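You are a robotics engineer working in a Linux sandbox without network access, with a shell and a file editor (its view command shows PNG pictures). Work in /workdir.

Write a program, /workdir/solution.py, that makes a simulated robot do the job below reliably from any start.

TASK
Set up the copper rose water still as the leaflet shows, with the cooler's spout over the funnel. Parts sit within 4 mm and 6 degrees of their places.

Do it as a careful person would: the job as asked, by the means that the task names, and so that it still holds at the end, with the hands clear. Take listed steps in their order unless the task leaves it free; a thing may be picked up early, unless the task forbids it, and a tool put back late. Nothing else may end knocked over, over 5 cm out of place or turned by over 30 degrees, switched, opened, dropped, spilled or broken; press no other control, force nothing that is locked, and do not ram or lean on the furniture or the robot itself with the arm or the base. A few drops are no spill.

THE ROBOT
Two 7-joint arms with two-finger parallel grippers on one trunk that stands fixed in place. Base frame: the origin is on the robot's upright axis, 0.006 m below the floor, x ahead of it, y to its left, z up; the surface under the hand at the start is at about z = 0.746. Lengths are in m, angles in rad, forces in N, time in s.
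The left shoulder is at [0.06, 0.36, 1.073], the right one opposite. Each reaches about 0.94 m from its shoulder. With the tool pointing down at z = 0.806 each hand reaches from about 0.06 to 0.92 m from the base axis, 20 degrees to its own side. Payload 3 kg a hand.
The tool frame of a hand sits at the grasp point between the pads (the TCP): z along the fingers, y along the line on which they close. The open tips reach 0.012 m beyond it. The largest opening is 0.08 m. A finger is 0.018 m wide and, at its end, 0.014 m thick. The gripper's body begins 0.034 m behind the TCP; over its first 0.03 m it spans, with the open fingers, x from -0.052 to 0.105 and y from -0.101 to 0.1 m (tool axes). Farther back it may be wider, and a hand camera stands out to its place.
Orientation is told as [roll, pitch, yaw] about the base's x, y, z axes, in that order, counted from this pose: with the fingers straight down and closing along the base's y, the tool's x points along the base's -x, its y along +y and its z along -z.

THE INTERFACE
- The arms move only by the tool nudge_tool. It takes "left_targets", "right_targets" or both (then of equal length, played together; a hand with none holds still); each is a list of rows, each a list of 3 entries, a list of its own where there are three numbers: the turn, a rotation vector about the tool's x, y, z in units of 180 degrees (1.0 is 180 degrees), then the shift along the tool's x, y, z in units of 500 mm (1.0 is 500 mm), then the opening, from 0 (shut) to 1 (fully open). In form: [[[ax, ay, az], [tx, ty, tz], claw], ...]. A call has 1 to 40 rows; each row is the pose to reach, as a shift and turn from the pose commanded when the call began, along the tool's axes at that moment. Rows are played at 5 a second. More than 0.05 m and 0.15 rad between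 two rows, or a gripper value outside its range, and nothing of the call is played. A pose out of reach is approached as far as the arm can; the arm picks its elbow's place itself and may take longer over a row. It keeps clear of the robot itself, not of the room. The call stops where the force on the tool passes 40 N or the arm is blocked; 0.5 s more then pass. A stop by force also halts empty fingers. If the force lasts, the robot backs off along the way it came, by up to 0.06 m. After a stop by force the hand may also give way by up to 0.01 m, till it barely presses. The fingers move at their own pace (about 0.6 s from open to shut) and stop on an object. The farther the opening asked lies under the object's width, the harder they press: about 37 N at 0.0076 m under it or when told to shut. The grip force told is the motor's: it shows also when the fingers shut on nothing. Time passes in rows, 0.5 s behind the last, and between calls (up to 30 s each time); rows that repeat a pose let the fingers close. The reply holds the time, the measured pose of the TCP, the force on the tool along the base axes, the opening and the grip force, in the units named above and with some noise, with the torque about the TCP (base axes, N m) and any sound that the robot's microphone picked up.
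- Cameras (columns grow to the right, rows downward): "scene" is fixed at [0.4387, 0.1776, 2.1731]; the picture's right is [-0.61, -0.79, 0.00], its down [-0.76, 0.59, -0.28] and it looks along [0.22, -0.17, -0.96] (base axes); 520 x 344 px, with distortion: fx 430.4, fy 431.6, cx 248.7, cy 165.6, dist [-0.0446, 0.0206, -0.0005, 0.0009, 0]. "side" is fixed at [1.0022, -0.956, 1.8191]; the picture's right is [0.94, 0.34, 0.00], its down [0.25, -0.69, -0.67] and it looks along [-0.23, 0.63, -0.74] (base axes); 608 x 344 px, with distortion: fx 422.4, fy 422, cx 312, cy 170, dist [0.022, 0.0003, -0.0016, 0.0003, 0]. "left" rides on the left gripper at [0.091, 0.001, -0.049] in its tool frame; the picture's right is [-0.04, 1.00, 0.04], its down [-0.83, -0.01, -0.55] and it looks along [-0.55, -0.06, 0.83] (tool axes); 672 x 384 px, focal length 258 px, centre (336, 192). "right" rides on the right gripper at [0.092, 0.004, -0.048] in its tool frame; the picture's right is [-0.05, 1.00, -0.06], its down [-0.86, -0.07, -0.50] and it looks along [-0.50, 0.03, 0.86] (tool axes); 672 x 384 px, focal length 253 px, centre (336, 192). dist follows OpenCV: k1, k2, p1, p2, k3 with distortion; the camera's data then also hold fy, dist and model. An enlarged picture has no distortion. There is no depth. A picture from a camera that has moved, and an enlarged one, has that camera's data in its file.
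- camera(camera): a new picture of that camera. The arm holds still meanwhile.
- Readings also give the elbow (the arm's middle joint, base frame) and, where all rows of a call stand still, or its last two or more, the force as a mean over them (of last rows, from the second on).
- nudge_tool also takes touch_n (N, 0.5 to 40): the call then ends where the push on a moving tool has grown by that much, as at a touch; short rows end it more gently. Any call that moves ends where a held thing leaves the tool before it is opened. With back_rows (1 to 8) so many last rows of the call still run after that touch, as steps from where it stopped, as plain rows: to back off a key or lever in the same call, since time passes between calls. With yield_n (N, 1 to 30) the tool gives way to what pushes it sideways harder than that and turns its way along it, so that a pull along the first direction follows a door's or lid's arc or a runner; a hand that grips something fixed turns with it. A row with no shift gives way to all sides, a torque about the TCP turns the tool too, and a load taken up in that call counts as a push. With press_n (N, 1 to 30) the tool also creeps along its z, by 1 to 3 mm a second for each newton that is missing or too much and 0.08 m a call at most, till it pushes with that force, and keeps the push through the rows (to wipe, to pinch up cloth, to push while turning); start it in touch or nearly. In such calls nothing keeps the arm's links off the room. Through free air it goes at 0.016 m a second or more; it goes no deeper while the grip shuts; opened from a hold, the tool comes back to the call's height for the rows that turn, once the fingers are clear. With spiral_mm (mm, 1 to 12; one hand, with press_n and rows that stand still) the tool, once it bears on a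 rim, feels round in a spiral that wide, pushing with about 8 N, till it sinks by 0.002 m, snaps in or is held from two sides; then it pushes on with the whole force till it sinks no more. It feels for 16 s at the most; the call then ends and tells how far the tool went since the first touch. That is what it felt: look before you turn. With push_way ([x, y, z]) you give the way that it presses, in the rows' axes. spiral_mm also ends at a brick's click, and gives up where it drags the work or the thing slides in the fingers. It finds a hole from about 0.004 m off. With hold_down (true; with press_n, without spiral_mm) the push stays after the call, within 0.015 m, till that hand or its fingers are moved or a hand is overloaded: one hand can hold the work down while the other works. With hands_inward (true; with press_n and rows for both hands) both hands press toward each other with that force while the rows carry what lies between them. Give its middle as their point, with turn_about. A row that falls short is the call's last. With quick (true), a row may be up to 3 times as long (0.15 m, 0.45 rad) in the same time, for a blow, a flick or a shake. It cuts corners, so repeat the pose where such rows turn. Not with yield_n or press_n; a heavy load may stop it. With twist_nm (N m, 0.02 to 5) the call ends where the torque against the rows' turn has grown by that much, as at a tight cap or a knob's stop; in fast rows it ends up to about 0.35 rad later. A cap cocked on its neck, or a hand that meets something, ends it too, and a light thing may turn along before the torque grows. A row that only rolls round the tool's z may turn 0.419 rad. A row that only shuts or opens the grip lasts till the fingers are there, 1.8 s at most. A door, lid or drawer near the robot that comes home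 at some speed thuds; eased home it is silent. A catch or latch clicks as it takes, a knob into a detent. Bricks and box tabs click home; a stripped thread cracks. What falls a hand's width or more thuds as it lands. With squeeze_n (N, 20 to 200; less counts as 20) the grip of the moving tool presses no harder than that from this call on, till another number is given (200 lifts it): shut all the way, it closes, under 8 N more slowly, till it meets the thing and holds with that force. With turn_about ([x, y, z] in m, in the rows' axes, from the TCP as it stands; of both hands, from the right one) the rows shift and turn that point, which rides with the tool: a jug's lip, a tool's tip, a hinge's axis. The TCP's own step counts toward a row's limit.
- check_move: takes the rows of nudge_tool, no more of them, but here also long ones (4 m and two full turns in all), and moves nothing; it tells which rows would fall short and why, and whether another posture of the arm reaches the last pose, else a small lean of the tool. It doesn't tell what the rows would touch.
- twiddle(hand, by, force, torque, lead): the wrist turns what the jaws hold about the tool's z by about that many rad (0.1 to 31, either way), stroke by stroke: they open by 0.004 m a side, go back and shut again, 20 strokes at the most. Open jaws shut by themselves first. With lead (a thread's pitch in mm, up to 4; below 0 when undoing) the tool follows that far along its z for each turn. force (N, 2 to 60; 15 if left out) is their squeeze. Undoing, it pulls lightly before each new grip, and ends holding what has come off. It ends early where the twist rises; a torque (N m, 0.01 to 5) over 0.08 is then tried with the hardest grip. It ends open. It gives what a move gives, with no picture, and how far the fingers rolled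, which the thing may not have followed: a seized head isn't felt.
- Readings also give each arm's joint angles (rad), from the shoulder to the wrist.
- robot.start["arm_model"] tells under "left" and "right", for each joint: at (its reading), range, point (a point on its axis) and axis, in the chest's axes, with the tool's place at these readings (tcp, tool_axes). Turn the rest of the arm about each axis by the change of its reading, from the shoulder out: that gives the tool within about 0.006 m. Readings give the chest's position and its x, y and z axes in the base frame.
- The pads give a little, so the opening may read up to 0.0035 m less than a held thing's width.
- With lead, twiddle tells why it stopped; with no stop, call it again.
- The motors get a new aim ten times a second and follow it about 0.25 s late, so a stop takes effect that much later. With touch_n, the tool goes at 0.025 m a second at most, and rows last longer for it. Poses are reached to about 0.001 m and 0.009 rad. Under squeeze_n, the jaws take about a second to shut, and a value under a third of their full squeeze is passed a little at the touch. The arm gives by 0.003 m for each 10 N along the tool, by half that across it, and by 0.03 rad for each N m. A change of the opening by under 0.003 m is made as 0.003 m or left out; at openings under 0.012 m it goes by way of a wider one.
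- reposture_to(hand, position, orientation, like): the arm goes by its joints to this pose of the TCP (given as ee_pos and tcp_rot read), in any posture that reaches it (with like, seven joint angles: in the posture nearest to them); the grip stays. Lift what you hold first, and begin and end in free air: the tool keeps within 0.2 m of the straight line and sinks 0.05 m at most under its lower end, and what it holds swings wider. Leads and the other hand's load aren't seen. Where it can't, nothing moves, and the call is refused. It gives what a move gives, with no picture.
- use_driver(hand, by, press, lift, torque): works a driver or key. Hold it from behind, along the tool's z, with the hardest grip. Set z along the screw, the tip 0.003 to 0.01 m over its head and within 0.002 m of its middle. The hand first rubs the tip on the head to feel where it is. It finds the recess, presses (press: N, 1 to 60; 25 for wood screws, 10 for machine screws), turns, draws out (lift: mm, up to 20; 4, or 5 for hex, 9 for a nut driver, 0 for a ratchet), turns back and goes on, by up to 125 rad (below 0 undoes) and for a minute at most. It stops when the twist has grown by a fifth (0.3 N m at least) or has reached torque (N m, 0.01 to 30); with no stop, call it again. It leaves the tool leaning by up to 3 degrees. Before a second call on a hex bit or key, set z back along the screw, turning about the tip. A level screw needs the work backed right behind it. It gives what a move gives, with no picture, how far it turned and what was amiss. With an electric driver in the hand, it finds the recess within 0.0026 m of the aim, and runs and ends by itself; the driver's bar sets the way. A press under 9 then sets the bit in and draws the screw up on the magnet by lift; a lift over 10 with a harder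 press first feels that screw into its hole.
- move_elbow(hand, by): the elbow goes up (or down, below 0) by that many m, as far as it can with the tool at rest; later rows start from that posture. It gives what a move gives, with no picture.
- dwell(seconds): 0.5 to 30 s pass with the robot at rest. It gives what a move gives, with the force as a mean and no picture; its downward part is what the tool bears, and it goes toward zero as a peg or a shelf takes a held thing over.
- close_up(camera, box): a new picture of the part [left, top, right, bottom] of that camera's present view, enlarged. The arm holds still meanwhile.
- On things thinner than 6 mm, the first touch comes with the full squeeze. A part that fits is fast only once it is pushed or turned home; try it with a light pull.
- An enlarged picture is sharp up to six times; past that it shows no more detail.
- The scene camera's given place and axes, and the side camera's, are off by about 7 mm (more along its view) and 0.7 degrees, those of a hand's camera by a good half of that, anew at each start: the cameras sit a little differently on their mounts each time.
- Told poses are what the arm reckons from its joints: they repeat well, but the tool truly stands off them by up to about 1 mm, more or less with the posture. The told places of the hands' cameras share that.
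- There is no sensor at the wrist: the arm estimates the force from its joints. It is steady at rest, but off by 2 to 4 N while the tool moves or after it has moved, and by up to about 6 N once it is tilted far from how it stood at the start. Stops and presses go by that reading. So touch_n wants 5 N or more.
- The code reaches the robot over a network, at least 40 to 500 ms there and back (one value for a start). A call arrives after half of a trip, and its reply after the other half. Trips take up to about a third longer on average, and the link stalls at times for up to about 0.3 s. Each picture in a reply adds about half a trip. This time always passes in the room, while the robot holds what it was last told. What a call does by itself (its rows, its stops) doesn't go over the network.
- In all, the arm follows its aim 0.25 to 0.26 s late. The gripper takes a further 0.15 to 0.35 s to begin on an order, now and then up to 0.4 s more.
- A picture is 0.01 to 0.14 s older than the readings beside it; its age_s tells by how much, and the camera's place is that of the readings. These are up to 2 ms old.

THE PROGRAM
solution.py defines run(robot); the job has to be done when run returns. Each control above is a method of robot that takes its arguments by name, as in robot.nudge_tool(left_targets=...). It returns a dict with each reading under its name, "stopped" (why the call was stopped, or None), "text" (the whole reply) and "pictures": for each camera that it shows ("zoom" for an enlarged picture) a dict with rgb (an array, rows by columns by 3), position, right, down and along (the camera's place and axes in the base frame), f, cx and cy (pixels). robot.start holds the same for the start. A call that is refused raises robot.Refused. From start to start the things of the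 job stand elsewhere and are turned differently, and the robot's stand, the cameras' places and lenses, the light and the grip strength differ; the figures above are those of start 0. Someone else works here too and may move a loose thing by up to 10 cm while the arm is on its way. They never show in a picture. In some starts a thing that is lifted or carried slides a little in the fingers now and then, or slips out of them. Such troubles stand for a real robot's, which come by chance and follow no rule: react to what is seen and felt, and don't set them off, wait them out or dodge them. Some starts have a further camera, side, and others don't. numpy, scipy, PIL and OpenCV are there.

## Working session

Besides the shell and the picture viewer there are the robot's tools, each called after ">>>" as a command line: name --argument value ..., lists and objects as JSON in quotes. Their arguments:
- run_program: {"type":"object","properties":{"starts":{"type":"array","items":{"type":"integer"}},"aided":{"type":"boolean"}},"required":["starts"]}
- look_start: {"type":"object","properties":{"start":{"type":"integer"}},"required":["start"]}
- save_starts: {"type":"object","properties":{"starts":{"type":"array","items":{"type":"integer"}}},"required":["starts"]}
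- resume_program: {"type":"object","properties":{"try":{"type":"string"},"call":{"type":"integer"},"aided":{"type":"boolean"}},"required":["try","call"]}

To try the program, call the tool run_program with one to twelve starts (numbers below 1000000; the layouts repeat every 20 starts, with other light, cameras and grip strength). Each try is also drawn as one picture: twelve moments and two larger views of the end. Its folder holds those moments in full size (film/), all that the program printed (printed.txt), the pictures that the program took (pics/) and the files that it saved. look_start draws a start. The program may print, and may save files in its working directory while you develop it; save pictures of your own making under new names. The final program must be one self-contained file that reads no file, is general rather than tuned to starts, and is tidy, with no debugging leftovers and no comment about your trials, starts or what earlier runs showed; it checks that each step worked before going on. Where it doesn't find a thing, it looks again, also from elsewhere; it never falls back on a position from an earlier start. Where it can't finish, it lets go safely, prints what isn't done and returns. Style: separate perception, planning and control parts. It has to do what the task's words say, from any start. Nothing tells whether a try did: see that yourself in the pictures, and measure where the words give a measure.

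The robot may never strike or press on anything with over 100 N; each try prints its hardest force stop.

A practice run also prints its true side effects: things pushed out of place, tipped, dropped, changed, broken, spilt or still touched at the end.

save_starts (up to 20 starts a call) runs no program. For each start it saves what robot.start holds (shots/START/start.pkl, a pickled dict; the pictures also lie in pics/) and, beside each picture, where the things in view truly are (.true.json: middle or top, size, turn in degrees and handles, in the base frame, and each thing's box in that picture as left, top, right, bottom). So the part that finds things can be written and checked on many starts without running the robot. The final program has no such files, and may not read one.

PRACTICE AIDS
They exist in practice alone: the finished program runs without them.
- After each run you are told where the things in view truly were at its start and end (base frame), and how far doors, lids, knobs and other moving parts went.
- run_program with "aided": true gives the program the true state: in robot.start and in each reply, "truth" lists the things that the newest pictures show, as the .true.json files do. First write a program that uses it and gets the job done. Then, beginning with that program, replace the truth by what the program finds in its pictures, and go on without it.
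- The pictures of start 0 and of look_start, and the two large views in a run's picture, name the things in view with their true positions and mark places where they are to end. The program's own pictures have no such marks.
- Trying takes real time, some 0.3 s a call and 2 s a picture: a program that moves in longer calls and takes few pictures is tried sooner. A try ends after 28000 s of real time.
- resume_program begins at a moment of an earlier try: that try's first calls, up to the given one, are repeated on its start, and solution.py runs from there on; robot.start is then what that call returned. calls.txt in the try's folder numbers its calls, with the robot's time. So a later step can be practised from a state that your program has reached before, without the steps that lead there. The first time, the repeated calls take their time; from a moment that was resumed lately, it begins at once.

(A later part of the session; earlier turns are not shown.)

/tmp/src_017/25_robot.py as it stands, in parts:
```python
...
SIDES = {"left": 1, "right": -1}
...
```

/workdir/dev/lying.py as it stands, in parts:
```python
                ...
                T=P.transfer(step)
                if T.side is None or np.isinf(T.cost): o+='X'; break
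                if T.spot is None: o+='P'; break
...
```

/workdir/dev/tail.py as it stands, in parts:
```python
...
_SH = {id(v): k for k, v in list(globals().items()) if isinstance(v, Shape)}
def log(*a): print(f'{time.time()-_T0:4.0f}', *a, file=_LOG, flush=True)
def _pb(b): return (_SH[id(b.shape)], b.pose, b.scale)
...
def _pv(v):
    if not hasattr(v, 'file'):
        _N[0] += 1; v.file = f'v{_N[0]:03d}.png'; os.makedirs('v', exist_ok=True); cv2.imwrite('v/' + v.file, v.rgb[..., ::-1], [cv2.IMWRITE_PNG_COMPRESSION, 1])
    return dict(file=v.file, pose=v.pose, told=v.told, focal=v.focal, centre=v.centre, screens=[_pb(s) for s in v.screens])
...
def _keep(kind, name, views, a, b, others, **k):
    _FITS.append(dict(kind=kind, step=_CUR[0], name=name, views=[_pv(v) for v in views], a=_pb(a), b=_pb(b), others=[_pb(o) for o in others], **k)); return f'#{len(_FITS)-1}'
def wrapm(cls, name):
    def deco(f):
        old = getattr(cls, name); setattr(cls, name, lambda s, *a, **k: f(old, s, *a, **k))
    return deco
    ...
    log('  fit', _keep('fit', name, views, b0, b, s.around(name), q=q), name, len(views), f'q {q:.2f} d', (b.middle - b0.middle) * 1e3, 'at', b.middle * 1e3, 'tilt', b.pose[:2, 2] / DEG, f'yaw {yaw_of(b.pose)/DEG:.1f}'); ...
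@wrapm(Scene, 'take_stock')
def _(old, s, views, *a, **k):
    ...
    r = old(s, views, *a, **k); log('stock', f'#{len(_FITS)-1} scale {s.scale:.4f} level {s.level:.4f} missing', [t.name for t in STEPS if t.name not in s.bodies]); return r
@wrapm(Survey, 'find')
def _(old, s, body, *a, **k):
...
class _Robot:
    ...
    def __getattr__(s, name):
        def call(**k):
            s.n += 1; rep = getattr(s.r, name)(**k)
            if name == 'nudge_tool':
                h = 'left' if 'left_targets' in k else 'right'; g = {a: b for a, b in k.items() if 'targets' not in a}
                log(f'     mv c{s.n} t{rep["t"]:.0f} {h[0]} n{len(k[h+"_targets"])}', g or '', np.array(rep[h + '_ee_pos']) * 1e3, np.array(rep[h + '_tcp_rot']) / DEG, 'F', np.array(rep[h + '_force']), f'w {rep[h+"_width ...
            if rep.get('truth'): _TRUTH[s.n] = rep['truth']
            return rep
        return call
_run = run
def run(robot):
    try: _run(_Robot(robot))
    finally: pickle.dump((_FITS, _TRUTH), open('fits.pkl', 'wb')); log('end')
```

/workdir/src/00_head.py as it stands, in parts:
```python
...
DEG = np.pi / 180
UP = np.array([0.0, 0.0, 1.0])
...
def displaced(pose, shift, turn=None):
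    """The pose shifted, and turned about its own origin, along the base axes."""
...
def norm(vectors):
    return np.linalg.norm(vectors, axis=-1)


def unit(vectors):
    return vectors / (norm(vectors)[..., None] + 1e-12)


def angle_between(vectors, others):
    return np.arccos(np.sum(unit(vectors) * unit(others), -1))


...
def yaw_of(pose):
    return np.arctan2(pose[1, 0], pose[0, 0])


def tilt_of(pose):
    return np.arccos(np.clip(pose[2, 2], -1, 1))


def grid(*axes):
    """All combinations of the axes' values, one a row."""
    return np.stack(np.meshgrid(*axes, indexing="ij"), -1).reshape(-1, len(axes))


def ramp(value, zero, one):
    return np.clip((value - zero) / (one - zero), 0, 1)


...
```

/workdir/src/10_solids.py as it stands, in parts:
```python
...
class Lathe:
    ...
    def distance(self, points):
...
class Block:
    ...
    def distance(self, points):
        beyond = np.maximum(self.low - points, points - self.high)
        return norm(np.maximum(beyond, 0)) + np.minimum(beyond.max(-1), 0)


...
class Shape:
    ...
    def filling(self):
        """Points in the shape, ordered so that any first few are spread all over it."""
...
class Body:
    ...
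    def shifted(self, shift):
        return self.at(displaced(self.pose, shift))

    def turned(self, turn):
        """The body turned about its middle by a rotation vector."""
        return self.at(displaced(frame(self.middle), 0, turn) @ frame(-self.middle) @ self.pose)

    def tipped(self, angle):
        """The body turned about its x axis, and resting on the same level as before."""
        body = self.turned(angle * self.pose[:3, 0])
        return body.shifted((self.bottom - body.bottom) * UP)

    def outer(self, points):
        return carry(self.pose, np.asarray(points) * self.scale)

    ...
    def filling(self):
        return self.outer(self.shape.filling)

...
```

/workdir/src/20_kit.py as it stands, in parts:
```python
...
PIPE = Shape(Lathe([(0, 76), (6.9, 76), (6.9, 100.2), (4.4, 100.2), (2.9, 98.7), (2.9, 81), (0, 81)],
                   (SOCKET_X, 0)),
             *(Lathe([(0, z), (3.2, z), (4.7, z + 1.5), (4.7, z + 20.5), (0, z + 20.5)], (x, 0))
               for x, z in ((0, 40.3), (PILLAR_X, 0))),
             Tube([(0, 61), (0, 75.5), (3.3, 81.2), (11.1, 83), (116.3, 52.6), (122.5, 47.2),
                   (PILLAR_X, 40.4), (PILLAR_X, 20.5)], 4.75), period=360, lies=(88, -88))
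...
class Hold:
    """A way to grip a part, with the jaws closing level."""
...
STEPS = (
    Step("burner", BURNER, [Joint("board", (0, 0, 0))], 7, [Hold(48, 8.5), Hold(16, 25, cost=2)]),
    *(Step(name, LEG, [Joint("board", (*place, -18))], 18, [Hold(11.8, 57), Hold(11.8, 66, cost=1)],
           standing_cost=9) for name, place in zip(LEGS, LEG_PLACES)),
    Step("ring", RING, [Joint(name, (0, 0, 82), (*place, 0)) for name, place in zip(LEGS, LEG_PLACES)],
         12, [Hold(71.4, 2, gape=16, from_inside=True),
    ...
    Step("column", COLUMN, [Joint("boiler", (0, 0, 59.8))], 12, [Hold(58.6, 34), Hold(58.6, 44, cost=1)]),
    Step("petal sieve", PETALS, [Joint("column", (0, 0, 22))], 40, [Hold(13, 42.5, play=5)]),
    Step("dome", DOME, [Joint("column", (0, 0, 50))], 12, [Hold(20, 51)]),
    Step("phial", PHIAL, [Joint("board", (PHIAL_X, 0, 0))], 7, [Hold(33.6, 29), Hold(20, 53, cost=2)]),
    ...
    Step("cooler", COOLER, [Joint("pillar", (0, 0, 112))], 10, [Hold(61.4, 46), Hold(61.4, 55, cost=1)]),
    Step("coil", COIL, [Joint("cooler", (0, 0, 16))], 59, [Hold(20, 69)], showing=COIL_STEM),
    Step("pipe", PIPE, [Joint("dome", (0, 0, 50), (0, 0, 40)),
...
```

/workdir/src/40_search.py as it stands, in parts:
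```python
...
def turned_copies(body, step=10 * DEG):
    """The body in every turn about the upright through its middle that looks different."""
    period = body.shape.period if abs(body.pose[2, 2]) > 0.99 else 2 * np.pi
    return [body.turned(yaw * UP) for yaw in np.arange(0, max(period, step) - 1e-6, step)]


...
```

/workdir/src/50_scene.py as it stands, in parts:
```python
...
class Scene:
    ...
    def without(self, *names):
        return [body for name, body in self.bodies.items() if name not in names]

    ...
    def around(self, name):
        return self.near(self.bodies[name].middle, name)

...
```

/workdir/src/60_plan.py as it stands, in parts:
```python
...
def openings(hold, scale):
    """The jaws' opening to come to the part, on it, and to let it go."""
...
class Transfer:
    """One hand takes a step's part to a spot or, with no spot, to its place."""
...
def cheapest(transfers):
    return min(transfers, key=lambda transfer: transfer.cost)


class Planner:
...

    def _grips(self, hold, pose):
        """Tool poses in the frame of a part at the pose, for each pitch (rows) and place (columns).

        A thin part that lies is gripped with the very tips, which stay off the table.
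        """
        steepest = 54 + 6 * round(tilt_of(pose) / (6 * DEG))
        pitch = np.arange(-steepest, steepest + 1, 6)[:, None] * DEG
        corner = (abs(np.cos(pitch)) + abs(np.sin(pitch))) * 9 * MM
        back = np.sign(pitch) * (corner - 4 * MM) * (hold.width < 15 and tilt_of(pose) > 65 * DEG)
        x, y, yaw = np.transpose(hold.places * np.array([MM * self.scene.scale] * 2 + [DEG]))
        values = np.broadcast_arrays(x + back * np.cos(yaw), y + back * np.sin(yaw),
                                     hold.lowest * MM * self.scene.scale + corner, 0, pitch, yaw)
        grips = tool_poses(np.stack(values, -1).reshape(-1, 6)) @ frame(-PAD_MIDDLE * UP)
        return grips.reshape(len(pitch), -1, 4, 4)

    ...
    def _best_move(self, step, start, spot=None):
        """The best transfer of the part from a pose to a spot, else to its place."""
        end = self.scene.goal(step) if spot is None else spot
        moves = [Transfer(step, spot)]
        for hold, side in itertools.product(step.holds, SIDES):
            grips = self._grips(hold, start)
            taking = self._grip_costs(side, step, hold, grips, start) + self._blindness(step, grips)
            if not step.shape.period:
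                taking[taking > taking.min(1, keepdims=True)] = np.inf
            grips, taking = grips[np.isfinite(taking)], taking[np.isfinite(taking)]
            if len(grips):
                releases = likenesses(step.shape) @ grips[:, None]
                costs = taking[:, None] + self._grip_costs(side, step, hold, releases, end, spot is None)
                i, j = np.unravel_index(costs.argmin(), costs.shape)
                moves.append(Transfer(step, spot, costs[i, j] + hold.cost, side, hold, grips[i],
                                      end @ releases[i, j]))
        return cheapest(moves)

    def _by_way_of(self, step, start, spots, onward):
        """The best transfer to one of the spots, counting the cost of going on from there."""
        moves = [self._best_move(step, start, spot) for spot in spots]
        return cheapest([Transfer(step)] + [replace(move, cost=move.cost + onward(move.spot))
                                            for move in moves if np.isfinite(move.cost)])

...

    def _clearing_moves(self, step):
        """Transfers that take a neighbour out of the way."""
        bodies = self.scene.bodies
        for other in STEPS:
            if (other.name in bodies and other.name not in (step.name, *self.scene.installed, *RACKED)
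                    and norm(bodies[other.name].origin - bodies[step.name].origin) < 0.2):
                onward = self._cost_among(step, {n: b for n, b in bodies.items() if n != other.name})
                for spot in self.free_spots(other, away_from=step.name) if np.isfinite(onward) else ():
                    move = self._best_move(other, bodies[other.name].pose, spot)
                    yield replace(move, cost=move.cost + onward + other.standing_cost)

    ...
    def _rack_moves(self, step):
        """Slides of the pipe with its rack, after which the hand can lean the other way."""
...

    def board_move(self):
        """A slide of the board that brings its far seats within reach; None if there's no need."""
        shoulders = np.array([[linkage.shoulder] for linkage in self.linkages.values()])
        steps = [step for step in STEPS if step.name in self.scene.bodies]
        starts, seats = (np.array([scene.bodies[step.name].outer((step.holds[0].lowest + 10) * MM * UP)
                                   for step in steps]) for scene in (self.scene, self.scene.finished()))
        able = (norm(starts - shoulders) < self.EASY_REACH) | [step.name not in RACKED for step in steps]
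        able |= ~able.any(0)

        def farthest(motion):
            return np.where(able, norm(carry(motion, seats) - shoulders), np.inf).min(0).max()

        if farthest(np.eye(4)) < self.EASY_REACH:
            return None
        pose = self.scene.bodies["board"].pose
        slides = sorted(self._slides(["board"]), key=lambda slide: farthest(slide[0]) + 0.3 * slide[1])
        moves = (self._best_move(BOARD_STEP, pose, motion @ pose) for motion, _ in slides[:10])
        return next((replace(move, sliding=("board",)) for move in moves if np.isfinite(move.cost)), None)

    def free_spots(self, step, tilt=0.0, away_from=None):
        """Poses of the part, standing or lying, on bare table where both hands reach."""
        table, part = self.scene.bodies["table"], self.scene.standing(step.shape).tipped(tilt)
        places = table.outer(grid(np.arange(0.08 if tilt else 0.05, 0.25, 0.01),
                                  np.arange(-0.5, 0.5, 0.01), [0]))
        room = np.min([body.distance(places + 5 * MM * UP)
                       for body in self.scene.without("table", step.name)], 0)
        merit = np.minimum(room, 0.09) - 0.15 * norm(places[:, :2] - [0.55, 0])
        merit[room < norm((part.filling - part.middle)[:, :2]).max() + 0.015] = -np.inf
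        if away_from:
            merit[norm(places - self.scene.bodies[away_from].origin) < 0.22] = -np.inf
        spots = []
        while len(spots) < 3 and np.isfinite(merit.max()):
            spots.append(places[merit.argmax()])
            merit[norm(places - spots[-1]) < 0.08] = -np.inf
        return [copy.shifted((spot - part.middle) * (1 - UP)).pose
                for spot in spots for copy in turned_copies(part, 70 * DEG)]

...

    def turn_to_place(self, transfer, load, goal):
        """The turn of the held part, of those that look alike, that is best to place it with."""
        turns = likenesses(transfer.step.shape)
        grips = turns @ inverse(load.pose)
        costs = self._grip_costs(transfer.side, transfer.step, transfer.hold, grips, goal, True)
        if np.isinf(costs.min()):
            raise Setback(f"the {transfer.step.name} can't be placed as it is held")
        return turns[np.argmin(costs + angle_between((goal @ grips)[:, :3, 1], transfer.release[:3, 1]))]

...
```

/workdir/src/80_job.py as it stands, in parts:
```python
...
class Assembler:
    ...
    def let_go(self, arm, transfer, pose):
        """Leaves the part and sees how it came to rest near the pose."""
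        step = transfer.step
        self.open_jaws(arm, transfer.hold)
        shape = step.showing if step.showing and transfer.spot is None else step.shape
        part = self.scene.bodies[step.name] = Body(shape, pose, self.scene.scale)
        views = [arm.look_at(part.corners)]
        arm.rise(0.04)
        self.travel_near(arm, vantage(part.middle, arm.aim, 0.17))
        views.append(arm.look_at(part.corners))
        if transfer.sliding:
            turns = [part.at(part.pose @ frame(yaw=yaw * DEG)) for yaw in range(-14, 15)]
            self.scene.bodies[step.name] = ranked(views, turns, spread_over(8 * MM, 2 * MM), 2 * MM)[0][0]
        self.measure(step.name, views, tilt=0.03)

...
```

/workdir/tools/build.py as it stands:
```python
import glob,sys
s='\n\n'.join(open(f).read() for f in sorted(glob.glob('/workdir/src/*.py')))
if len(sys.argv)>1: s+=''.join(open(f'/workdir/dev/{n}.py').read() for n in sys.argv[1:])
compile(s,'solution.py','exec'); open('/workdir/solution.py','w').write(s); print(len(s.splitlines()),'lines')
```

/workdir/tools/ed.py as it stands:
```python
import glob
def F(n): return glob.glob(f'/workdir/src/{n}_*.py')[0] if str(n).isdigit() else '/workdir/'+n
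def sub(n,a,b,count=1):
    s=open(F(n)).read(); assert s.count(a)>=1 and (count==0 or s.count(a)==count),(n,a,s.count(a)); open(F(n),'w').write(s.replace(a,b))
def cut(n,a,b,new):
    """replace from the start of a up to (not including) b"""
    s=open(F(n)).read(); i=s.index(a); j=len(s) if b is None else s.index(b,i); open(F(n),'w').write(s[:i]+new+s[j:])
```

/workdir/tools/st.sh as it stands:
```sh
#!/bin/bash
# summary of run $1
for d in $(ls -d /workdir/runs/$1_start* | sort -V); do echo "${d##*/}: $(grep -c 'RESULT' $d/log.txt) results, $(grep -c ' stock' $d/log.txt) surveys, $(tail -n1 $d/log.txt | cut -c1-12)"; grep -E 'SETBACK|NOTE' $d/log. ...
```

```bash
cd /workdir && cat > /tmp/e.py <<'E'
from ed import *
cut(60,'    def free_spots(','    def turn_to_place','''    def free_spots(self, step, tilt=0.0, pitch=0.0, away_from=None):
        """Poses of the part on bare table, at that tilt, with room for a grip at that pitch."""
        table, part = self.scene.bodies["table"], self.scene.standing(step.shape).tipped(tilt)
        others = self.scene.without("table", step.name)
        places = table.outer(grid(np.arange(0.06 if tilt else 0.05, 0.34, 0.02),
                                  np.arange(-0.52, 0.53, 0.02), [0])) * (1 - UP)
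        if away_from:
            places = places[norm((places - self.scene.bodies[away_from].origin)[:, :2]) > 0.22]
        spots = np.array([displaced(copy.pose, place - part.middle * (1 - UP))
                          for copy in turned_copies(part, 45 * DEG) for place in places])
        points = np.einsum("nij,kj->nki", spots[:, :3, :3], part.scale * step.shape.filling[:30])
        room = np.min([body.distance(points + spots[:, None, :3, 3]).min(1) for body in others], 0)
        spots, room = spots[room > 0.015], room[room > 0.015]
        hold = step.holds[0]
        tools = spots[:, None] @ self._grips(hold, part.pose, [pitch])[0, ::3]
        costs = np.array([self.costs(side, tools.reshape(-1, 4, 4), openings(hold, part.scale)[0], others,
                                     0.05).reshape(tools.shape[:2]).min(1) for side in SIDES])
        costs += 2 * ramp(room, 0.06, 0)
        chosen = []
        for cost in (costs.mean(0), costs.mean(0), *costs, *costs):
            for spot in chosen:
                alike = angle_between(spots[:, :3, 0], spot[:3, 0]) < 60 * DEG
                cost[alike & (norm(spots[:, :3, 3] - spot[:3, 3]) < 0.1)] = np.inf
            if np.isfinite(cost).any():
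                chosen.append(spots[cost.argmin()])
        return chosen

    def _lying_spots(self, step):
        """Where to lay a part down anew; the pipe may lie with its socket at the table's edge."""
        tilt = step.shape.lies[0]
        if step.shape.period:
            tilt = np.copysign(tilt, self.scene.bodies[step.name].pose[2, 1])
        spots = self.free_spots(step, tilt, abs(tilt) - 50 * DEG)
        if step.name == "pipe":
            table, others = self.scene.bodies["table"], self.scene.without("table", "pipe")
            pipe = self.scene.standing(PIPE).tipped(tilt)
            pipe = pipe.turned((yaw_of(table.pose) - np.sign(tilt) * np.pi / 2) * UP)
            for along in np.arange(-0.45, 0.5, 0.05):
                pipe = pipe.shifted((table.outer([0.047, along, 0]) - pipe.middle) * (1 - UP))
                if all(other.distance(pipe.filling).min() > 0.015 for other in others):
                    spots.append(pipe.pose)
        return spots

''')
sub(60,'def _grips(self, hold, pose):','def _grips(self, hold, pose, pitches):')
sub(60,'''        steepest = 54 + 6 * round(tilt_of(pose) / (6 * DEG))
        pitch = np.arange(-steepest, steepest + 1, 6)[:, None] * DEG
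''','''        pitch = np.array(pitches)[:, None]
''')
sub(60,'''        moves = [Transfer(step, spot)]
''','''        steepest = 54 + 6 * round(tilt_of(start) / (6 * DEG))
        moves = [Transfer(step, spot)]
''')
sub(60,'self._grips(hold, start)','self._grips(hold, start, np.arange(-steepest, steepest + 1, 6) * DEG)')
cut(60,'    def _by_way_of(','    def _clearing_moves','''    def _by_way_of(self, step, start, stops):
        """The best transfer to the part's place, or to one of the stops (spot, cost from there on)."""
        moves = [self._best_move(step, start)]
        for spot, onward in stops:
            if onward < moves[0].cost:
                move = self._best_move(step, start, spot)
                moves.append(replace(move, cost=move.cost + onward))
        return cheapest(moves)

    def _standing_stops(self, step):
        if np.isinf(step.standing_cost):
            return []
        pitch = min(tilt_of(self.scene.bodies[step.name].pose), 60 * DEG)
        return [(spot, step.standing_cost + self._best_move(step, spot).cost)
                for spot in self.free_spots(step, pitch=pitch)]

    def _move_or_regrip(self, step):
        """The transfer to the part's place, or else to where it can be gripped anew."""
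        start = self.scene.bodies[step.name].pose
        plan = self._best_move(step, start)
        if plan.cost < step.standing_cost + self.USUAL_COST:
            return plan
        if np.isinf(self._best_move(step, start, start).cost):
            return plan
        standing = self._standing_stops(step)
        plan = self._by_way_of(step, start, standing)
        if np.isinf(plan.cost) and tilt_of(start) > 45 * DEG and len(step.shape.lies):
            lying = [(spot, self._by_way_of(step, spot, standing).cost) for spot in self._lying_spots(step)]
            plan = self._by_way_of(step, start, lying)
        return plan

    def _cost_among(self, step, bodies):
        """What the step would cost if the things stood as given."""
        return Planner(replace(self.scene, bodies=bodies), self.linkages)._move_or_regrip(step).cost

''')
cut(60,'''        part = self.scene.bodies[step.name]
        plan = self._move''','    def board_move','''        plan = self._move_or_regrip(step)
        if np.isinf(plan.cost):
            step = replace(step, holds=[replace(hold, gape=7, play=min(hold.play, 6)) for hold in step.holds])
            plan = self._move_or_regrip(step)
        if np.isinf(plan.cost):
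            racked = step.name == "pipe" and self.scene.bodies["pipe"].upright
            plan = cheapest([plan, *self._clearing_moves(step), *(self._rack_moves(step) if racked else ())])
        return plan

''')
sub('00','np.arccos(np.sum(unit(vectors) * unit(others), -1))','np.arccos(np.clip(np.sum(unit(vectors) * unit(others), -1), -1, 1))')
sub(20,'[Hold(20, 51)]','[Hold(20, 51), Hold(64.8, 15, cost=12)]')
sub(20,'[Hold(20, 69)], showing','[Hold(20, 69), Hold(50.8, 24, cost=12)],\n         showing')
sub(20,'40, [Hold(13, 42.5, play=5)]','40,\n         [Hold(13, 42.5, play=5), Hold(48.4, 6, cost=12)]')
E
PYTHONPATH=tools python /tmp/e.py; (OMP_NUM_THREADS=1 timeout 560 python dev/lying.py 0 - 0 1 2 3 4 5 > dev/plan0.out 2>&1 & OMP_NUM_THREADS=1 timeout 560 python dev/lying.py 1 - 10 11 12 13 14 15 > dev/plan1.out 2>&1; wait); paste dev/plan0.out <(cut -c13- dev/plan1.out)
```

```text
burner       lP lP lP lP P P	 lP sP lP lP X sP
first leg    csP sP lP lP sP X	 X X cP X lsP X
second leg   lP clP clP lP lP P	 X clP lP lP lP clP
third leg    X lP lP X P lP	 X clP P P clP P
boiler       X lP lP X X X	 cP lP X X cP X
sieve plate  X lP clP X lP X	 X lP lP X lP lP
column       P lP P P P X	 P X lP P X P
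petal sieve  lP lP P lP lP X	 lP lP lP P P lP
dome         P P lP lP P lP	 X P P P P lP
phial        P sP lP lP sP cP	 cP cP lP sP clP lP
pillar       X X sP X X X	 P P lP P X lP
funnel       P P P cP X X	 P lP X X P lP
cooler       X X(21s) lsP P X sP	 sP lP sP lP sP sP
coil         lP lP lP lP X P	 X lP P X lP P
pipe         X P X lP X X	 lP lP X lP X X
thermometer  P lP P lP X X	 lP P P P X P
```

```bash
cd /workdir && python - <<'E'
import sys; sys.path.insert(0,'tools')
from ed import *
sub('dev/lying.py',"o+='X'; break","""
                    tight=replace(step,holds=[replace(h,gape=7,play=min(h.play,6)) for h in step.holds]); b=S2.bodies[step.name]
                    ok=lambda bodies: np.isfinite(Planner(replace(S2,bodies=bodies),LK)._best_move(tight,b.pose,b.pose).cost)
                    o+=f'X[take ok,{len(P._lying_spots(tight))}]' if ok(S2.bodies) else f'X[{room*1e3:.0f}:'+','.join(n[:5] for n in S2.bodies if n!='table' and S2.bodies[n].distance(b.middle)<.15 and ok({k:v for k,v in S2.bodies.items() if k!=n}))+']'; break""")
E
(OMP_NUM_THREADS=1 timeout 570 python dev/lying.py 0 - 0 1 2 3 4 5 > dev/plan0.out 2>&1 & OMP_NUM_THREADS=1 timeout 570 python dev/lying.py 1 - 10 11 12 13 14 15 > dev/plan1.out 2>&1; wait); paste dev/plan0.out <(cut -c13- dev/plan1.out) | sed -E 's/\b[cls]*P\b//g; s/ +/ /g'
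```

```text
burner 	 X[25:secon] 
first leg X[21:sieve,third]	 X[20:] X[19:] X[25:secon,third] X[26:burne]
second leg 	 X[24:] 
third leg X[21:board] X[12:board] 	 X[30:] 
boiler X[52:] X[79:] X[15:] X[61:]	 X[12:] X[48:] X[21:]
sieve plate X[15:] X[22:] X[42:]	 X[38:] X[33:] 
column X[34:]	 X[23:] X[33:ring] 
petal sieve X[take ok,4]	 
dome 	 X[15:coole] 
phial 	 
pillar X[19:] X[19:leafl] X[17:] X[13:] X[17:]	 X[-12:board] 
funnel X[18:phial] X[13:small]	 X[12:] X[13:] 
cooler X[31:board,funne] X[take ok,4](24s) X[72:] 	 
coil X[22:] 	 X[25:] X[15:leg r,funne] 
pipe X[15:] X[-11:] X[take ok,10] X[take ok,12]	 X[26:] X[take ok,13] X[13:]
thermometer X[20:funne] X[28:]	 X[12:small] 
```

```bash
cd /workdir && cat > /tmp/e.py <<'E'
from ed import *
cut('dev/tail.py',"@wrapm(Scene, 'take_stock')","@wrapm(Survey, 'find')",'''def _stock(old, s, survey):
    _FITS.append(dict(kind='stock', views=[_pv(v) for v in survey.views], bodies={n: _pb(b) for n, b in s.bodies.items()}, installed=list(s.installed), scale=s.scale, level=s.level))
    r = old(s, survey); log('stock', f'#{len(_FITS)-1} scale {s.scale:.4f} level {s.level:.4f} missing', [t.name for t in STEPS if t.name not in s.bodies]); return r
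wrapm(Scene, 'take_stock')(_stock); wrapm(Scene, 'update')(_stock)
@wrapm(Scene, 'gone')
def _(old, s, views, share):
    r = old(s, views, share)
    for n in r: log('  gone', share, n, _keep('gone', n, views, s.bodies[n], s.bodies[n], s.around(n)))
    return r
@wrapm(Scene, 'leads')
def _(old, s, step, *a):
    r = old(s, step, *a); log('  leads', step.name, *(p * 1e3 for p in r)); return r
_ff = find_fallen
def find_fallen(views, body, place, others):
    b, q = _ff(views, body, place, others); log('  NOTE fallen', _keep('fallen', '', views, body.shifted(place - body.middle), b, others, q=q), _SH[id(b.shape)], f'q {q:.2f}', b.middle * 1e3, f'tilt {tilt_of(b.pose)/DEG:.0f}'); return b, q
@wrapm(Planner, 'transfer')
def _(old, p, step):
    s = p.scene; _FITS.append(dict(kind='plan', name=step.name, bodies={n: _pb(b) for n, b in s.bodies.items()}, installed=list(s.installed), scale=s.scale, level=s.level)); log(f'plan #{len(_FITS)-1}'); _dump(); return old(p, step)
def _dump(): pickle.dump((_FITS, _TRUTH), open('fits.pkl', 'wb'))
''')
sub('dev/tail.py',"finally: pickle.dump((_FITS, _TRUTH), open('fits.pkl', 'wb')); log","finally: _dump(); log")
sub('dev/tail.py',"            if rep.get('truth')","""            if name == 'move_elbow': log(f'     elbow c{s.n}', k, 'q', np.array(rep[k['hand'] + '_joint angles']), rep['stopped'] or '')
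            if 'left the tool' in (rep.get('stopped') or ''): log('NOTE SLIPOUT', _CUR[0], f'c{s.n}', np.array(rep[h + '_ee_pos']) * 1e3)
            if rep.get('truth')""")
sub('dev/tail.py',"_run = run","log(os.getcwd())\n_run = run")
E
PYTHONPATH=tools python /tmp/e.py; python tools/build.py tail
```

```text
2113 lines
```

>>> run_program --starts '[1,3,4,6,7,14]' --aided true

```text
start 1: the program ran to its end; ended at 1299 s after 584 calls; force stops 0; side effects: none; picture: runs/018_start1/film.png
truly, at the start (base frame, m): spirit burner middle [0.721, -0.474, 0.764], turned -131.0 degrees; tripod leg middle [0.622, -0.368, 0.795], turned -29.0 degrees; tripod leg middle [0.612, -0.412, 0.795], turned 137.0 degrees; tripod leg middle [0.601, -0.455, 0.795], turned 157.0 degrees; tripod ring middle [0.865, 0.096, 0.749], turned -99.0 degrees; copper boiler middle [0.896, 0.288, 0.78], turned -75.0 degrees; sieve plate middle [0.655, -0.036, 0.78], turned -88.0 degrees; copper column middle [0.643, 0.28, 0.775], turned -103.0 degrees; petal sieve middle [0.589, -0.191, 0.771], turned -96.0 degrees; copper dome middle [0.725, 0.118, 0.776], turned -97.0 degrees; wooden pillar middle [0.88, -0.419, 0.813], turned -118.0 degrees; blue phial middle [0.738, 0.227, 0.775], turned -125.0 degrees; small funnel middle [0.855, -0.484, 0.773], turned 42.0 degrees; copper cooler middle [0.694, -0.382, 0.781], turned -99.0 degrees; cooling coil middle [0.752, -0.557, 0.786], turned -89.0 degrees; swan neck pipe middle [0.626, 0.116, 0.798], turned -85.0 degrees
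truly, at the end (base frame, m): spirit burner middle [0.826, -0.063, 0.786], turned 2.0 degrees; tripod leg middle [0.875, -0.078, 0.795], turned 116.0 degrees; tripod leg middle [0.788, -0.097, 0.795], turned 155.0 degrees; tripod leg middle [0.814, -0.012, 0.795], turned 74.0 degrees; tripod ring middle [0.834, -0.065, 0.835], turned -107.0 degrees; copper boiler middle [0.827, -0.062, 0.863], turned -142.0 degrees; sieve plate middle [0.827, -0.062, 0.867], turned 105.0 degrees; copper column middle [0.826, -0.062, 0.918], turned 51.0 degrees; petal sieve middle [0.825, -0.061, 0.936], turned 97.0 degrees; copper dome middle [0.826, -0.061, 0.969], turned -104.0 degrees; wooden pillar middle [0.789, -0.182, 0.811], turned -95.0 degrees; blue phial middle [0.771, -0.241, 0.797], turned -112.0 degrees; small funnel middle [0.771, -0.242, 0.833], turned -145.0 degrees; copper cooler middle [0.784, -0.199, 0.898], turned -107.0 degrees; cooling coil middle [0.79, -0.182, 0.919], turned -63.0 degrees; swan neck pipe middle [0.808, -0.122, 0.997], turned -107.0 degrees
The still is set up.

start 3: the program ran to its end; ended at 1212 s after 560 calls; force stops 0; side effects: none; picture: runs/018_start3/film.png
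truly, at the start (base frame, m): spirit burner middle [0.723, 0.107, 0.753], turned -82.0 degrees; tripod leg middle [0.611, 0.189, 0.782], turned 72.0 degrees; tripod leg middle [0.623, 0.149, 0.782], turned -57.0 degrees; tripod leg middle [0.635, 0.109, 0.782], turned 65.0 degrees; tripod ring middle [0.896, 0.161, 0.739], turned -96.0 degrees; copper boiler middle [0.927, 0.264, 0.768], turned -131.0 degrees; sieve plate middle [0.648, 0.051, 0.768], turned -65.0 degrees; copper column middle [0.64, -0.203, 0.763], turned -130.0 degrees; petal sieve middle [0.736, 0.206, 0.759], turned -91.0 degrees; copper dome middle [0.615, 0.334, 0.764], turned -96.0 degrees; wooden pillar middle [0.839, -0.288, 0.798], turned -16.0 degrees; blue phial middle [0.781, -0.535, 0.763], turned -124.0 degrees; small funnel middle [0.82, -0.35, 0.761], turned -179.0 degrees; copper cooler middle [0.712, -0.337, 0.769], turned -97.0 degrees; cooling coil middle [0.696, -0.45, 0.774], turned -126.0 degrees; swan neck pipe middle [0.601, -0.379, 0.785], turned -92.0 degrees
truly, at the end (base frame, m): spirit burner middle [0.825, 0.007, 0.773], turned 45.0 degrees; tripod leg middle [0.79, -0.028, 0.782], turned 90.0 degrees; tripod leg middle [0.871, -0.005, 0.782], turned -147.0 degrees; tripod leg middle [0.81, 0.053, 0.782], turned -93.0 degrees; tripod ring middle [0.831, 0.005, 0.819], turned -104.0 degrees; copper boiler middle [0.824, 0.007, 0.846], turned -106.0 degrees; sieve plate middle [0.825, 0.007, 0.849], turned 91.0 degrees; copper column middle [0.824, 0.007, 0.897], turned 76.0 degrees; petal sieve middle [0.824, 0.007, 0.913], turned 36.0 degrees; copper dome middle [0.824, 0.006, 0.944], turned 59.0 degrees; wooden pillar middle [0.796, -0.106, 0.796], turned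 17.0 degrees; blue phial middle [0.782, -0.163, 0.784], turned -128.0 degrees; small funnel middle [0.783, -0.163, 0.817], turned -166.0 degrees; copper cooler middle [0.792, -0.122, 0.878], turned -104.0 degrees; cooling coil middle [0.796, -0.106, 0.897], turned -160.0 degrees; swan neck pipe middle [0.81, -0.051, 0.97], turned -104.0 degrees
The still is set up.

start 4: the program ran to its end; ended at 1905 s after 863 calls; force stops 0; side effects: none; picture: runs/018_start4/film.png
truly, at the start (base frame, m): spirit burner middle [0.712, 0.118, 0.758], turned -83.0 degrees; tripod leg middle [0.6, -0.315, 0.789], turned -77.0 degrees; tripod leg middle [0.588, -0.357, 0.789], turned -143.0 degrees; tripod leg middle [0.575, -0.399, 0.789], turned 126.0 degrees; tripod ring middle [0.846, 0.1, 0.744], turned -115.0 degrees; copper boiler middle [0.725, -0.325, 0.774], turned -87.0 degrees; sieve plate middle [0.64, 0.304, 0.774], turned -114.0 degrees; copper column middle [0.691, -0.567, 0.769], turned -136.0 degrees; petal sieve middle [0.664, 0.01, 0.765], turned -92.0 degrees; copper dome middle [0.734, 0.274, 0.77], turned -90.0 degrees; wooden pillar middle [0.865, -0.392, 0.806], turned 128.0 degrees; blue phial middle [0.655, -0.056, 0.769], turned -69.0 degrees; small funnel middle [0.846, -0.457, 0.767], turned 63.0 degrees; copper cooler middle [0.869, 0.295, 0.775], turned -83.0 degrees; cooling coil middle [0.744, -0.445, 0.78], turned -71.0 degrees; swan neck pipe middle [0.634, 0.146, 0.792], turned -112.0 degrees
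truly, at the end (base frame, m): spirit burner middle [0.836, -0.048, 0.78], turned 160.0 degrees; tripod leg middle [0.815, -0.002, 0.789], turned 81.0 degrees; tripod leg middle [0.804, -0.089, 0.789], turned 77.0 degrees; tripod leg middle [0.885, -0.054, 0.789], turned 46.0 degrees; tripod ring middle [0.843, -0.049, 0.828], turned -97.0 degrees; copper boiler middle [0.836, -0.048, 0.856], turned 96.0 degrees; sieve plate middle [0.835, -0.048, 0.86], turned 28.0 degrees; copper column middle [0.836, -0.048, 0.909], turned 42.0 degrees; petal sieve middle [0.836, -0.047, 0.927], turned 160.0 degrees; copper dome middle [0.836, -0.047, 0.959], turned 21.0 degrees; wooden pillar middle [0.819, -0.169, 0.804], turned 156.0 degrees; blue phial middle [0.812, -0.23, 0.791], turned -66.0 degrees; small funnel middle [0.813, -0.229, 0.826], turned 82.0 degrees; copper cooler middle [0.807, -0.155, 0.889], turned 133.0 degrees; cooling coil middle [0.819, -0.168, 0.91], turned -49.0 degrees; swan neck pipe middle [0.827, -0.108, 0.986], turned -98.0 degrees
Setback: the right hand was stopped on its way.
Setback: the thermometer is not where it was.
Setback: the thermometer is not where it was.
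Setback: the thermometer is not where it was.
Setback: the thermometer is not where it was.
Setback: the thermometer is not where it was.
Setback: the thermometer is not where it was.
Setback: the thermometer is not where it was.
Not in place: thermometer.

start 6: the program ran to its end; ended at 1350 s after 582 calls; force stops 1, the hardest at 40 N; side effects: none; picture: runs/018_start6/film.png
truly, at the start (base frame, m): spirit burner middle [0.72, -0.545, 0.754], turned -88.0 degrees; tripod leg middle [0.606, 0.234, 0.785], turned 102.0 degrees; tripod leg middle [0.605, 0.19, 0.785], turned 145.0 degrees; tripod leg middle [0.604, 0.146, 0.785], turned -73.0 degrees; tripod ring middle [0.85, 0.199, 0.74], turned -72.0 degrees; copper boiler middle [0.862, 0.323, 0.77], turned -101.0 degrees; sieve plate middle [0.639, 0.316, 0.77], turned -72.0 degrees; copper column middle [0.658, -0.184, 0.765], turned -101.0 degrees; petal sieve middle [0.731, 0.357, 0.761], turned -85.0 degrees; copper dome middle [0.769, -0.408, 0.766], turned -74.0 degrees; wooden pillar middle [0.596, -0.377, 0.802], turned 45.0 degrees; blue phial middle [0.683, 0.172, 0.765], turned -57.0 degrees; small funnel middle [0.595, -0.309, 0.763], turned -20.0 degrees; copper cooler middle [0.79, -0.307, 0.772], turned -95.0 degrees; cooling coil middle [0.612, 0.085, 0.776], turned -77.0 degrees; swan neck pipe middle [0.912, -0.373, 0.788], turned 54.0 degrees
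truly, at the end (base frame, m): spirit burner middle [0.794, -0.004, 0.776], turned 107.0 degrees; tripod leg middle [0.845, 0.002, 0.785], turned -162.0 degrees; tripod leg middle [0.774, -0.05, 0.785], turned -178.0 degrees; tripod leg middle [0.765, 0.038, 0.785], turned -15.0 degrees; tripod ring middle [0.803, -0.003, 0.824], turned -84.0 degrees; copper boiler middle [0.795, -0.004, 0.852], turned -125.0 degrees; sieve plate middle [0.795, -0.005, 0.856], turned 84.0 degrees; copper column middle [0.795, -0.005, 0.906], turned 104.0 degrees; petal sieve middle [0.795, -0.005, 0.924], turned 81.0 degrees; copper dome middle [0.795, -0.005, 0.956], turned 151.0 degrees; wooden pillar middle [0.808, -0.126, 0.8], turned 159.0 degrees; blue phial middle [0.814, -0.187, 0.787], turned 18.0 degrees; small funnel middle [0.815, -0.188, 0.822], turned -54.0 degrees; copper cooler middle [0.813, -0.143, 0.886], turned -75.0 degrees; cooling coil middle [0.808, -0.126, 0.907], turned -40.0 degrees; swan neck pipe middle [0.802, -0.066, 0.983], turned -84.0 degrees
The still is set up.

start 7: the program ran to its end; ended at 1673 s after 741 calls; force stops 0; side effects: none; picture: runs/018_start7/film.png
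truly, at the start (base frame, m): spirit burner middle [0.722, -0.421, 0.761], turned -58.0 degrees; tripod leg middle [0.588, 0.33, 0.791], turned -178.0 degrees; tripod leg middle [0.616, 0.295, 0.791], turned 5.0 degrees; tripod leg middle [0.643, 0.26, 0.791], turned 125.0 degrees; tripod ring middle [0.86, 0.301, 0.746], turned -86.0 degrees; copper boiler middle [0.868, 0.48, 0.777], turned -100.0 degrees; sieve plate middle [0.612, 0.152, 0.777], turned -74.0 degrees; copper column middle [0.741, 0.328, 0.772], turned -130.0 degrees; petal sieve middle [0.826, -0.27, 0.768], turned -111.0 degrees; copper dome middle [0.574, 0.442, 0.773], turned -80.0 degrees; wooden pillar middle [0.7, -0.218, 0.809], turned 141.0 degrees; blue phial middle [0.757, 0.431, 0.772], turned -75.0 degrees; small funnel middle [0.678, -0.283, 0.77], turned 112.0 degrees; copper cooler middle [0.829, -0.16, 0.778], turned -65.0 degrees; cooling coil middle [0.646, 0.012, 0.783], turned -103.0 degrees; swan neck pipe middle [0.951, -0.214, 0.794], turned -81.0 degrees
truly, at the end (base frame, m): spirit burner middle [0.817, 0.142, 0.783], turned -51.0 degrees; tripod leg middle [0.787, 0.183, 0.791], turned -160.0 degrees; tripod leg middle [0.798, 0.095, 0.791], turned 174.0 degrees; tripod leg middle [0.869, 0.148, 0.791], turned -47.0 degrees; tripod ring middle [0.826, 0.143, 0.831], turned -83.0 degrees; copper boiler middle [0.818, 0.142, 0.859], turned -103.0 degrees; sieve plate middle [0.818, 0.142, 0.863], turned -67.0 degrees; copper column middle [0.819, 0.142, 0.914], turned -173.0 degrees; petal sieve middle [0.819, 0.142, 0.931], turned -154.0 degrees; copper dome middle [0.819, 0.141, 0.964], turned 127.0 degrees; wooden pillar middle [0.832, 0.02, 0.807], turned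 -3.0 degrees; blue phial middle [0.84, -0.042, 0.793], turned 142.0 degrees; small funnel middle [0.84, -0.042, 0.829], turned 68.0 degrees; copper cooler middle [0.834, 0.002, 0.894], turned -85.0 degrees; cooling coil middle [0.833, 0.019, 0.914], turned 104.0 degrees; swan neck pipe middle [0.826, 0.08, 0.992], turned -84.0 degrees
Setback: the thermometer can't be placed as it is held.
The still is set up.

start 14: the program ran to its end; ended at 213 s after 75 calls; force stops 0; side effects: none; picture: runs/018_start14/film.png
truly, at the start (base frame, m): spirit burner middle [0.648, 0.23, 0.768], turned -55.0 degrees; tripod leg middle [0.67, 0.129, 0.798], turned -97.0 degrees; tripod leg middle [0.644, 0.093, 0.798], turned 78.0 degrees; tripod leg middle [0.618, 0.057, 0.798], turned -114.0 degrees; tripod ring middle [0.886, 0.102, 0.753], turned -106.0 degrees; copper boiler middle [0.889, 0.218, 0.784], turned -123.0 degrees; sieve plate middle [0.633, -0.026, 0.784], turned -93.0 degrees; copper column middle [0.773, 0.079, 0.779], turned -89.0 degrees; petal sieve middle [0.621, -0.167, 0.775], turned -114.0 degrees; copper dome middle [0.621, -0.473, 0.78], turned -102.0 degrees; wooden pillar middle [0.649, -0.377, 0.816], turned -32.0 degrees; blue phial middle [0.703, -0.503, 0.779], turned -81.0 degrees; small funnel middle [0.626, -0.312, 0.777], turned 38.0 degrees; copper cooler middle [0.726, -0.404, 0.785], turned -119.0 degrees; cooling coil middle [0.729, 0.191, 0.79], turned -122.0 degrees; swan neck pipe middle [0.834, -0.522, 0.801], turned 67.0 degrees
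truly, at the end (base frame, m): spirit burner middle [0.648, 0.23, 0.768], turned -55.0 degrees; tripod leg middle [0.67, 0.129, 0.798], turned -97.0 degrees; tripod leg middle [0.644, 0.093, 0.798], turned 78.0 degrees; tripod leg middle [0.618, 0.057, 0.798], turned -114.0 degrees; tripod ring middle [0.886, 0.102, 0.753], turned -106.0 degrees; copper boiler middle [0.889, 0.218, 0.784], turned -123.0 degrees; sieve plate middle [0.633, -0.026, 0.784], turned -93.0 degrees; copper column middle [0.773, 0.079, 0.779], turned -89.0 degrees; petal sieve middle [0.621, -0.167, 0.775], turned -114.0 degrees; copper dome middle [0.621, -0.473, 0.78], turned -102.0 degrees; wooden pillar middle [0.649, -0.377, 0.816], turned -32.0 degrees; blue phial middle [0.703, -0.503, 0.779], turned -81.0 degrees; small funnel middle [0.626, -0.312, 0.777], turned 38.0 degrees; copper cooler middle [0.726, -0.404, 0.785], turned -119.0 degrees; cooling coil middle [0.729, 0.191, 0.79], turned -122.0 degrees; swan neck pipe middle [0.834, -0.522, 0.801], turned 67.0 degrees
Setback: the right hand has no free way.
Setback: the right hand was stopped on its way.
Setback: the right hand was stopped on its way.
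Setback: the right hand was stopped on its way.
Setback: the right hand was stopped on its way.
Setback: the right hand was stopped on its way.
Setback: the right hand was stopped on its way.
Setback: the right hand was stopped on its way.
The hands are not parked: the right hand was stopped on its way.
Not in place: burner, first leg, second leg, third leg, ring, boiler, sieve plate, column, petal sieve, dome, phial, pillar, funnel, cooler, coil, pipe, thermometer.
```

```bash
cd /workdir && tools/st.sh 018 | uniq -c | cut -c1-130; tail -n 22 runs/018_start14/log.txt | head -12 | cut -c1-170; grep -B8 'no free way' runs/018_start14/log.txt | cut -c1-170
```

```text
      1 018_start1: 18 results, 1 surveys, 1057 end
      1  560   load #67 q 0.88 rot [ 0.1  0.1 -0. ] foot [ 0.9  0.1 -3.1] tilt [ 0.2 -0. ] NOTE column slid
      1 1024   load #146 q 0.94 rot [-0.1 -3.1  0. ] foot [ 3.2 -0.7 -1.2] tilt [-3.1  0.1] NOTE thermometer slid
      1 018_start3: 17 results, 1 surveys, 1000 end
      1 018_start4: 17 results, 8 surveys, 1448 end
      1 1014 NOTE SLIPOUT thermometer c575 [ 671.6 -248.4  831. ]
      1 1014 SETBACK the right hand was stopped on its way
      1 1074 SETBACK the thermometer is not where it was
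      1 1135 SETBACK the thermometer is not where it was
      1 1199 SETBACK the thermometer is not where it was
      1 1260 SETBACK the thermometer is not where it was
      1 1321 SETBACK the thermometer is not where it was
      1 1384 SETBACK the thermometer is not where it was
      1 1441 SETBACK the thermometer is not where it was
      1 018_start6: 18 results, 1 surveys, 1129 end
      1  345   load #30 q 0.95 rot [-0.5 -0.4 -0. ] foot [  0.7  -1.3 -24.5] tilt [-0.4  0.5] NOTE third leg slid
      1  741   load #89 q 0.90 rot [-0.2 -0.1  0. ] foot [ 0.1  0.2 -2.8] tilt [-0.   0.2] NOTE phial slid
      1 018_start7: 19 results, 2 surveys, 1370 end
      1 1086   load #154 q 0.82 rot [ 0.3 -9.6 -0. ] foot [ 7.4  1.1 -6.3] tilt [-9.6 -0.3] NOTE thermometer slid
      1 1116   load #156 q 0.77 rot [  6.5 -12.7  -0. ] foot [8.5 4.7 8.5] tilt [-12.9  -6.7] NOTE thermometer slid
      1 1116 SETBACK the thermometer can't be placed as it is held
      1 1226   NOTE fallen #159 THERMOMETER q 0.61 [600.7  -5.9 755.2] tilt 1
      1 1246   NOTE fallen #160 THERMOMETER q 0.43 [ 823.    76.6 1053. ] tilt 167
      1 1263   NOTE fallen #161 THERMOMETER q 0.40 [1159.2  -43.3  788.5] tilt 78
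      1 1283   NOTE fallen #162 THERMOMETER q 0.37 [1248.5   72.7  701.5] tilt 147
      1 1302   NOTE fallen #163 THERMOMETER q 0.43 [1232.8  -17.3  752. ] tilt 155
      1 018_start14: 0 results, 1 surveys,  201 end
      1  195 SETBACK the right hand has no free way
      2  197 SETBACK the right hand was stopped on its way
      2  198 SETBACK the right hand was stopped on its way
      1  199 SETBACK the right hand was stopped on its way
      2  200 SETBACK the right hand was stopped on its way
      1  201 SETBACK the right hand was stopped on its way
 189   fit #2 board 2 q 0.91 d [0.4 0.8 0.9] at [ 805.5 -160.9  764.5] tilt [-0.1 -0. ] yaw -120.5
 192      mv c65 t199 r n14  [565.   80.1 855. ] [  0.   42.2 165.3] F [-0.1 -0.9  0.1] w 65.0 q [ 0.9  0.6 -0.1  1.9 -1.2  0.6 -1.1] 
 194      mv c66 t203 r n13  [551.6 230.3 840.1] [   0.2   42.3 -179.9] F [-0.9 -1.9  0. ] w 65.0 q [ 0.9  0.9  0.   1.5 -1.1  0.6 -1.3] 
 195   fit #3 burner 1 q 0.87 d [1.2 0.  0.4] at [649.6 230.1 769.1] tilt [0. 0.] yaw 0.0
 195 SETBACK the right hand has no free way
 197      mv c68 t206 r n14  [551.5 229.9 891.5] [   0.2   42.3 -179.9] F [-0.3 -0.2 -0.8] w 65.0 q [ 0.9  0.8  0.   1.5 -1.1  0.7 -1.4] 
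 197 SETBACK the right hand was stopped on its way
 197      mv c69 t207 r n14  [551.6 230.  891.4] [   0.2   42.3 -179.9] F [-0.2 -0.2 -0.9] w 65.0 q [ 0.9  0.8  0.   1.5 -1.1  0.7 -1.4] 
 197 SETBACK the right hand was stopped on its way
 198      mv c70 t208 r n14  [551.6 230.  891.4] [   0.2   42.3 -179.9] F [-0.2 -0.2 -0.9] w 65.0 q [ 0.9  0.8  0.   1.5 -1.1  0.7 -1.4] 
 198 SETBACK the right hand was stopped on its way
 198      mv c71 t209 r n14  [551.6 230.  891.4] [   0.2   42.3 -179.9] F [-0.2 -0.2 -0.9] w 65.0 q [ 0.9  0.8  0.   1.5 -1.1  0.7 -1.4] 
 184      mv c58 t185 r n19  [ 683.8 -112.6 1081.8] [ -0.1  30.4 107.1] F [ 0.7 -0.1 -1.1] w 80.0 q [ 0.6  0.4 -0.1  1.5 -0.5  1.4 -1.2] 
 186      mv c59 t190 r n19  [787.2 -28.1 822.8] [  0.   42.2 148.9] F [ 0.1 -1.8 -1.2] w 80.0 q [ 0.6  1.  -0.1  1.3 -0.9  0.7 -1.4] 
 186      mv c60 t191 r n4  [785.1 -26.  821.6] [  0.   42.2 148.9] F [ 0.  -1.7 -1.3] w 80.0 q [ 0.6  1.  -0.1  1.3 -0.9  0.7 -1.4] 
 188      mv c62 t194 r n8  [748.8 -86.6 821.1] [  0.   42.1 148.9] F [ 0.6 -0.6 -1.4] w 80.0 q [ 0.6  0.8 -0.2  1.6 -1.   0.6 -1.3] 
 189   fit #2 board 2 q 0.91 d [0.4 0.8 0.9] at [ 805.5 -160.9  764.5] tilt [-0.1 -0. ] yaw -120.5
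 192      mv c65 t199 r n14  [565.   80.1 855. ] [  0.   42.2 165.3] F [-0.1 -0.9  0.1] w 65.0 q [ 0.9  0.6 -0.1  1.9 -1.2  0.6 -1.1] 
 194      mv c66 t203 r n13  [551.6 230.3 840.1] [   0.2   42.3 -179.9] F [-0.9 -1.9  0. ] w 65.0 q [ 0.9  0.9  0.   1.5 -1.1  0.6 -1.3] 
 195   fit #3 burner 1 q 0.87 d [1.2 0.  0.4] at [649.6 230.1 769.1] tilt [0. 0.] yaw 0.0
 195 SETBACK the right hand has no free way
```

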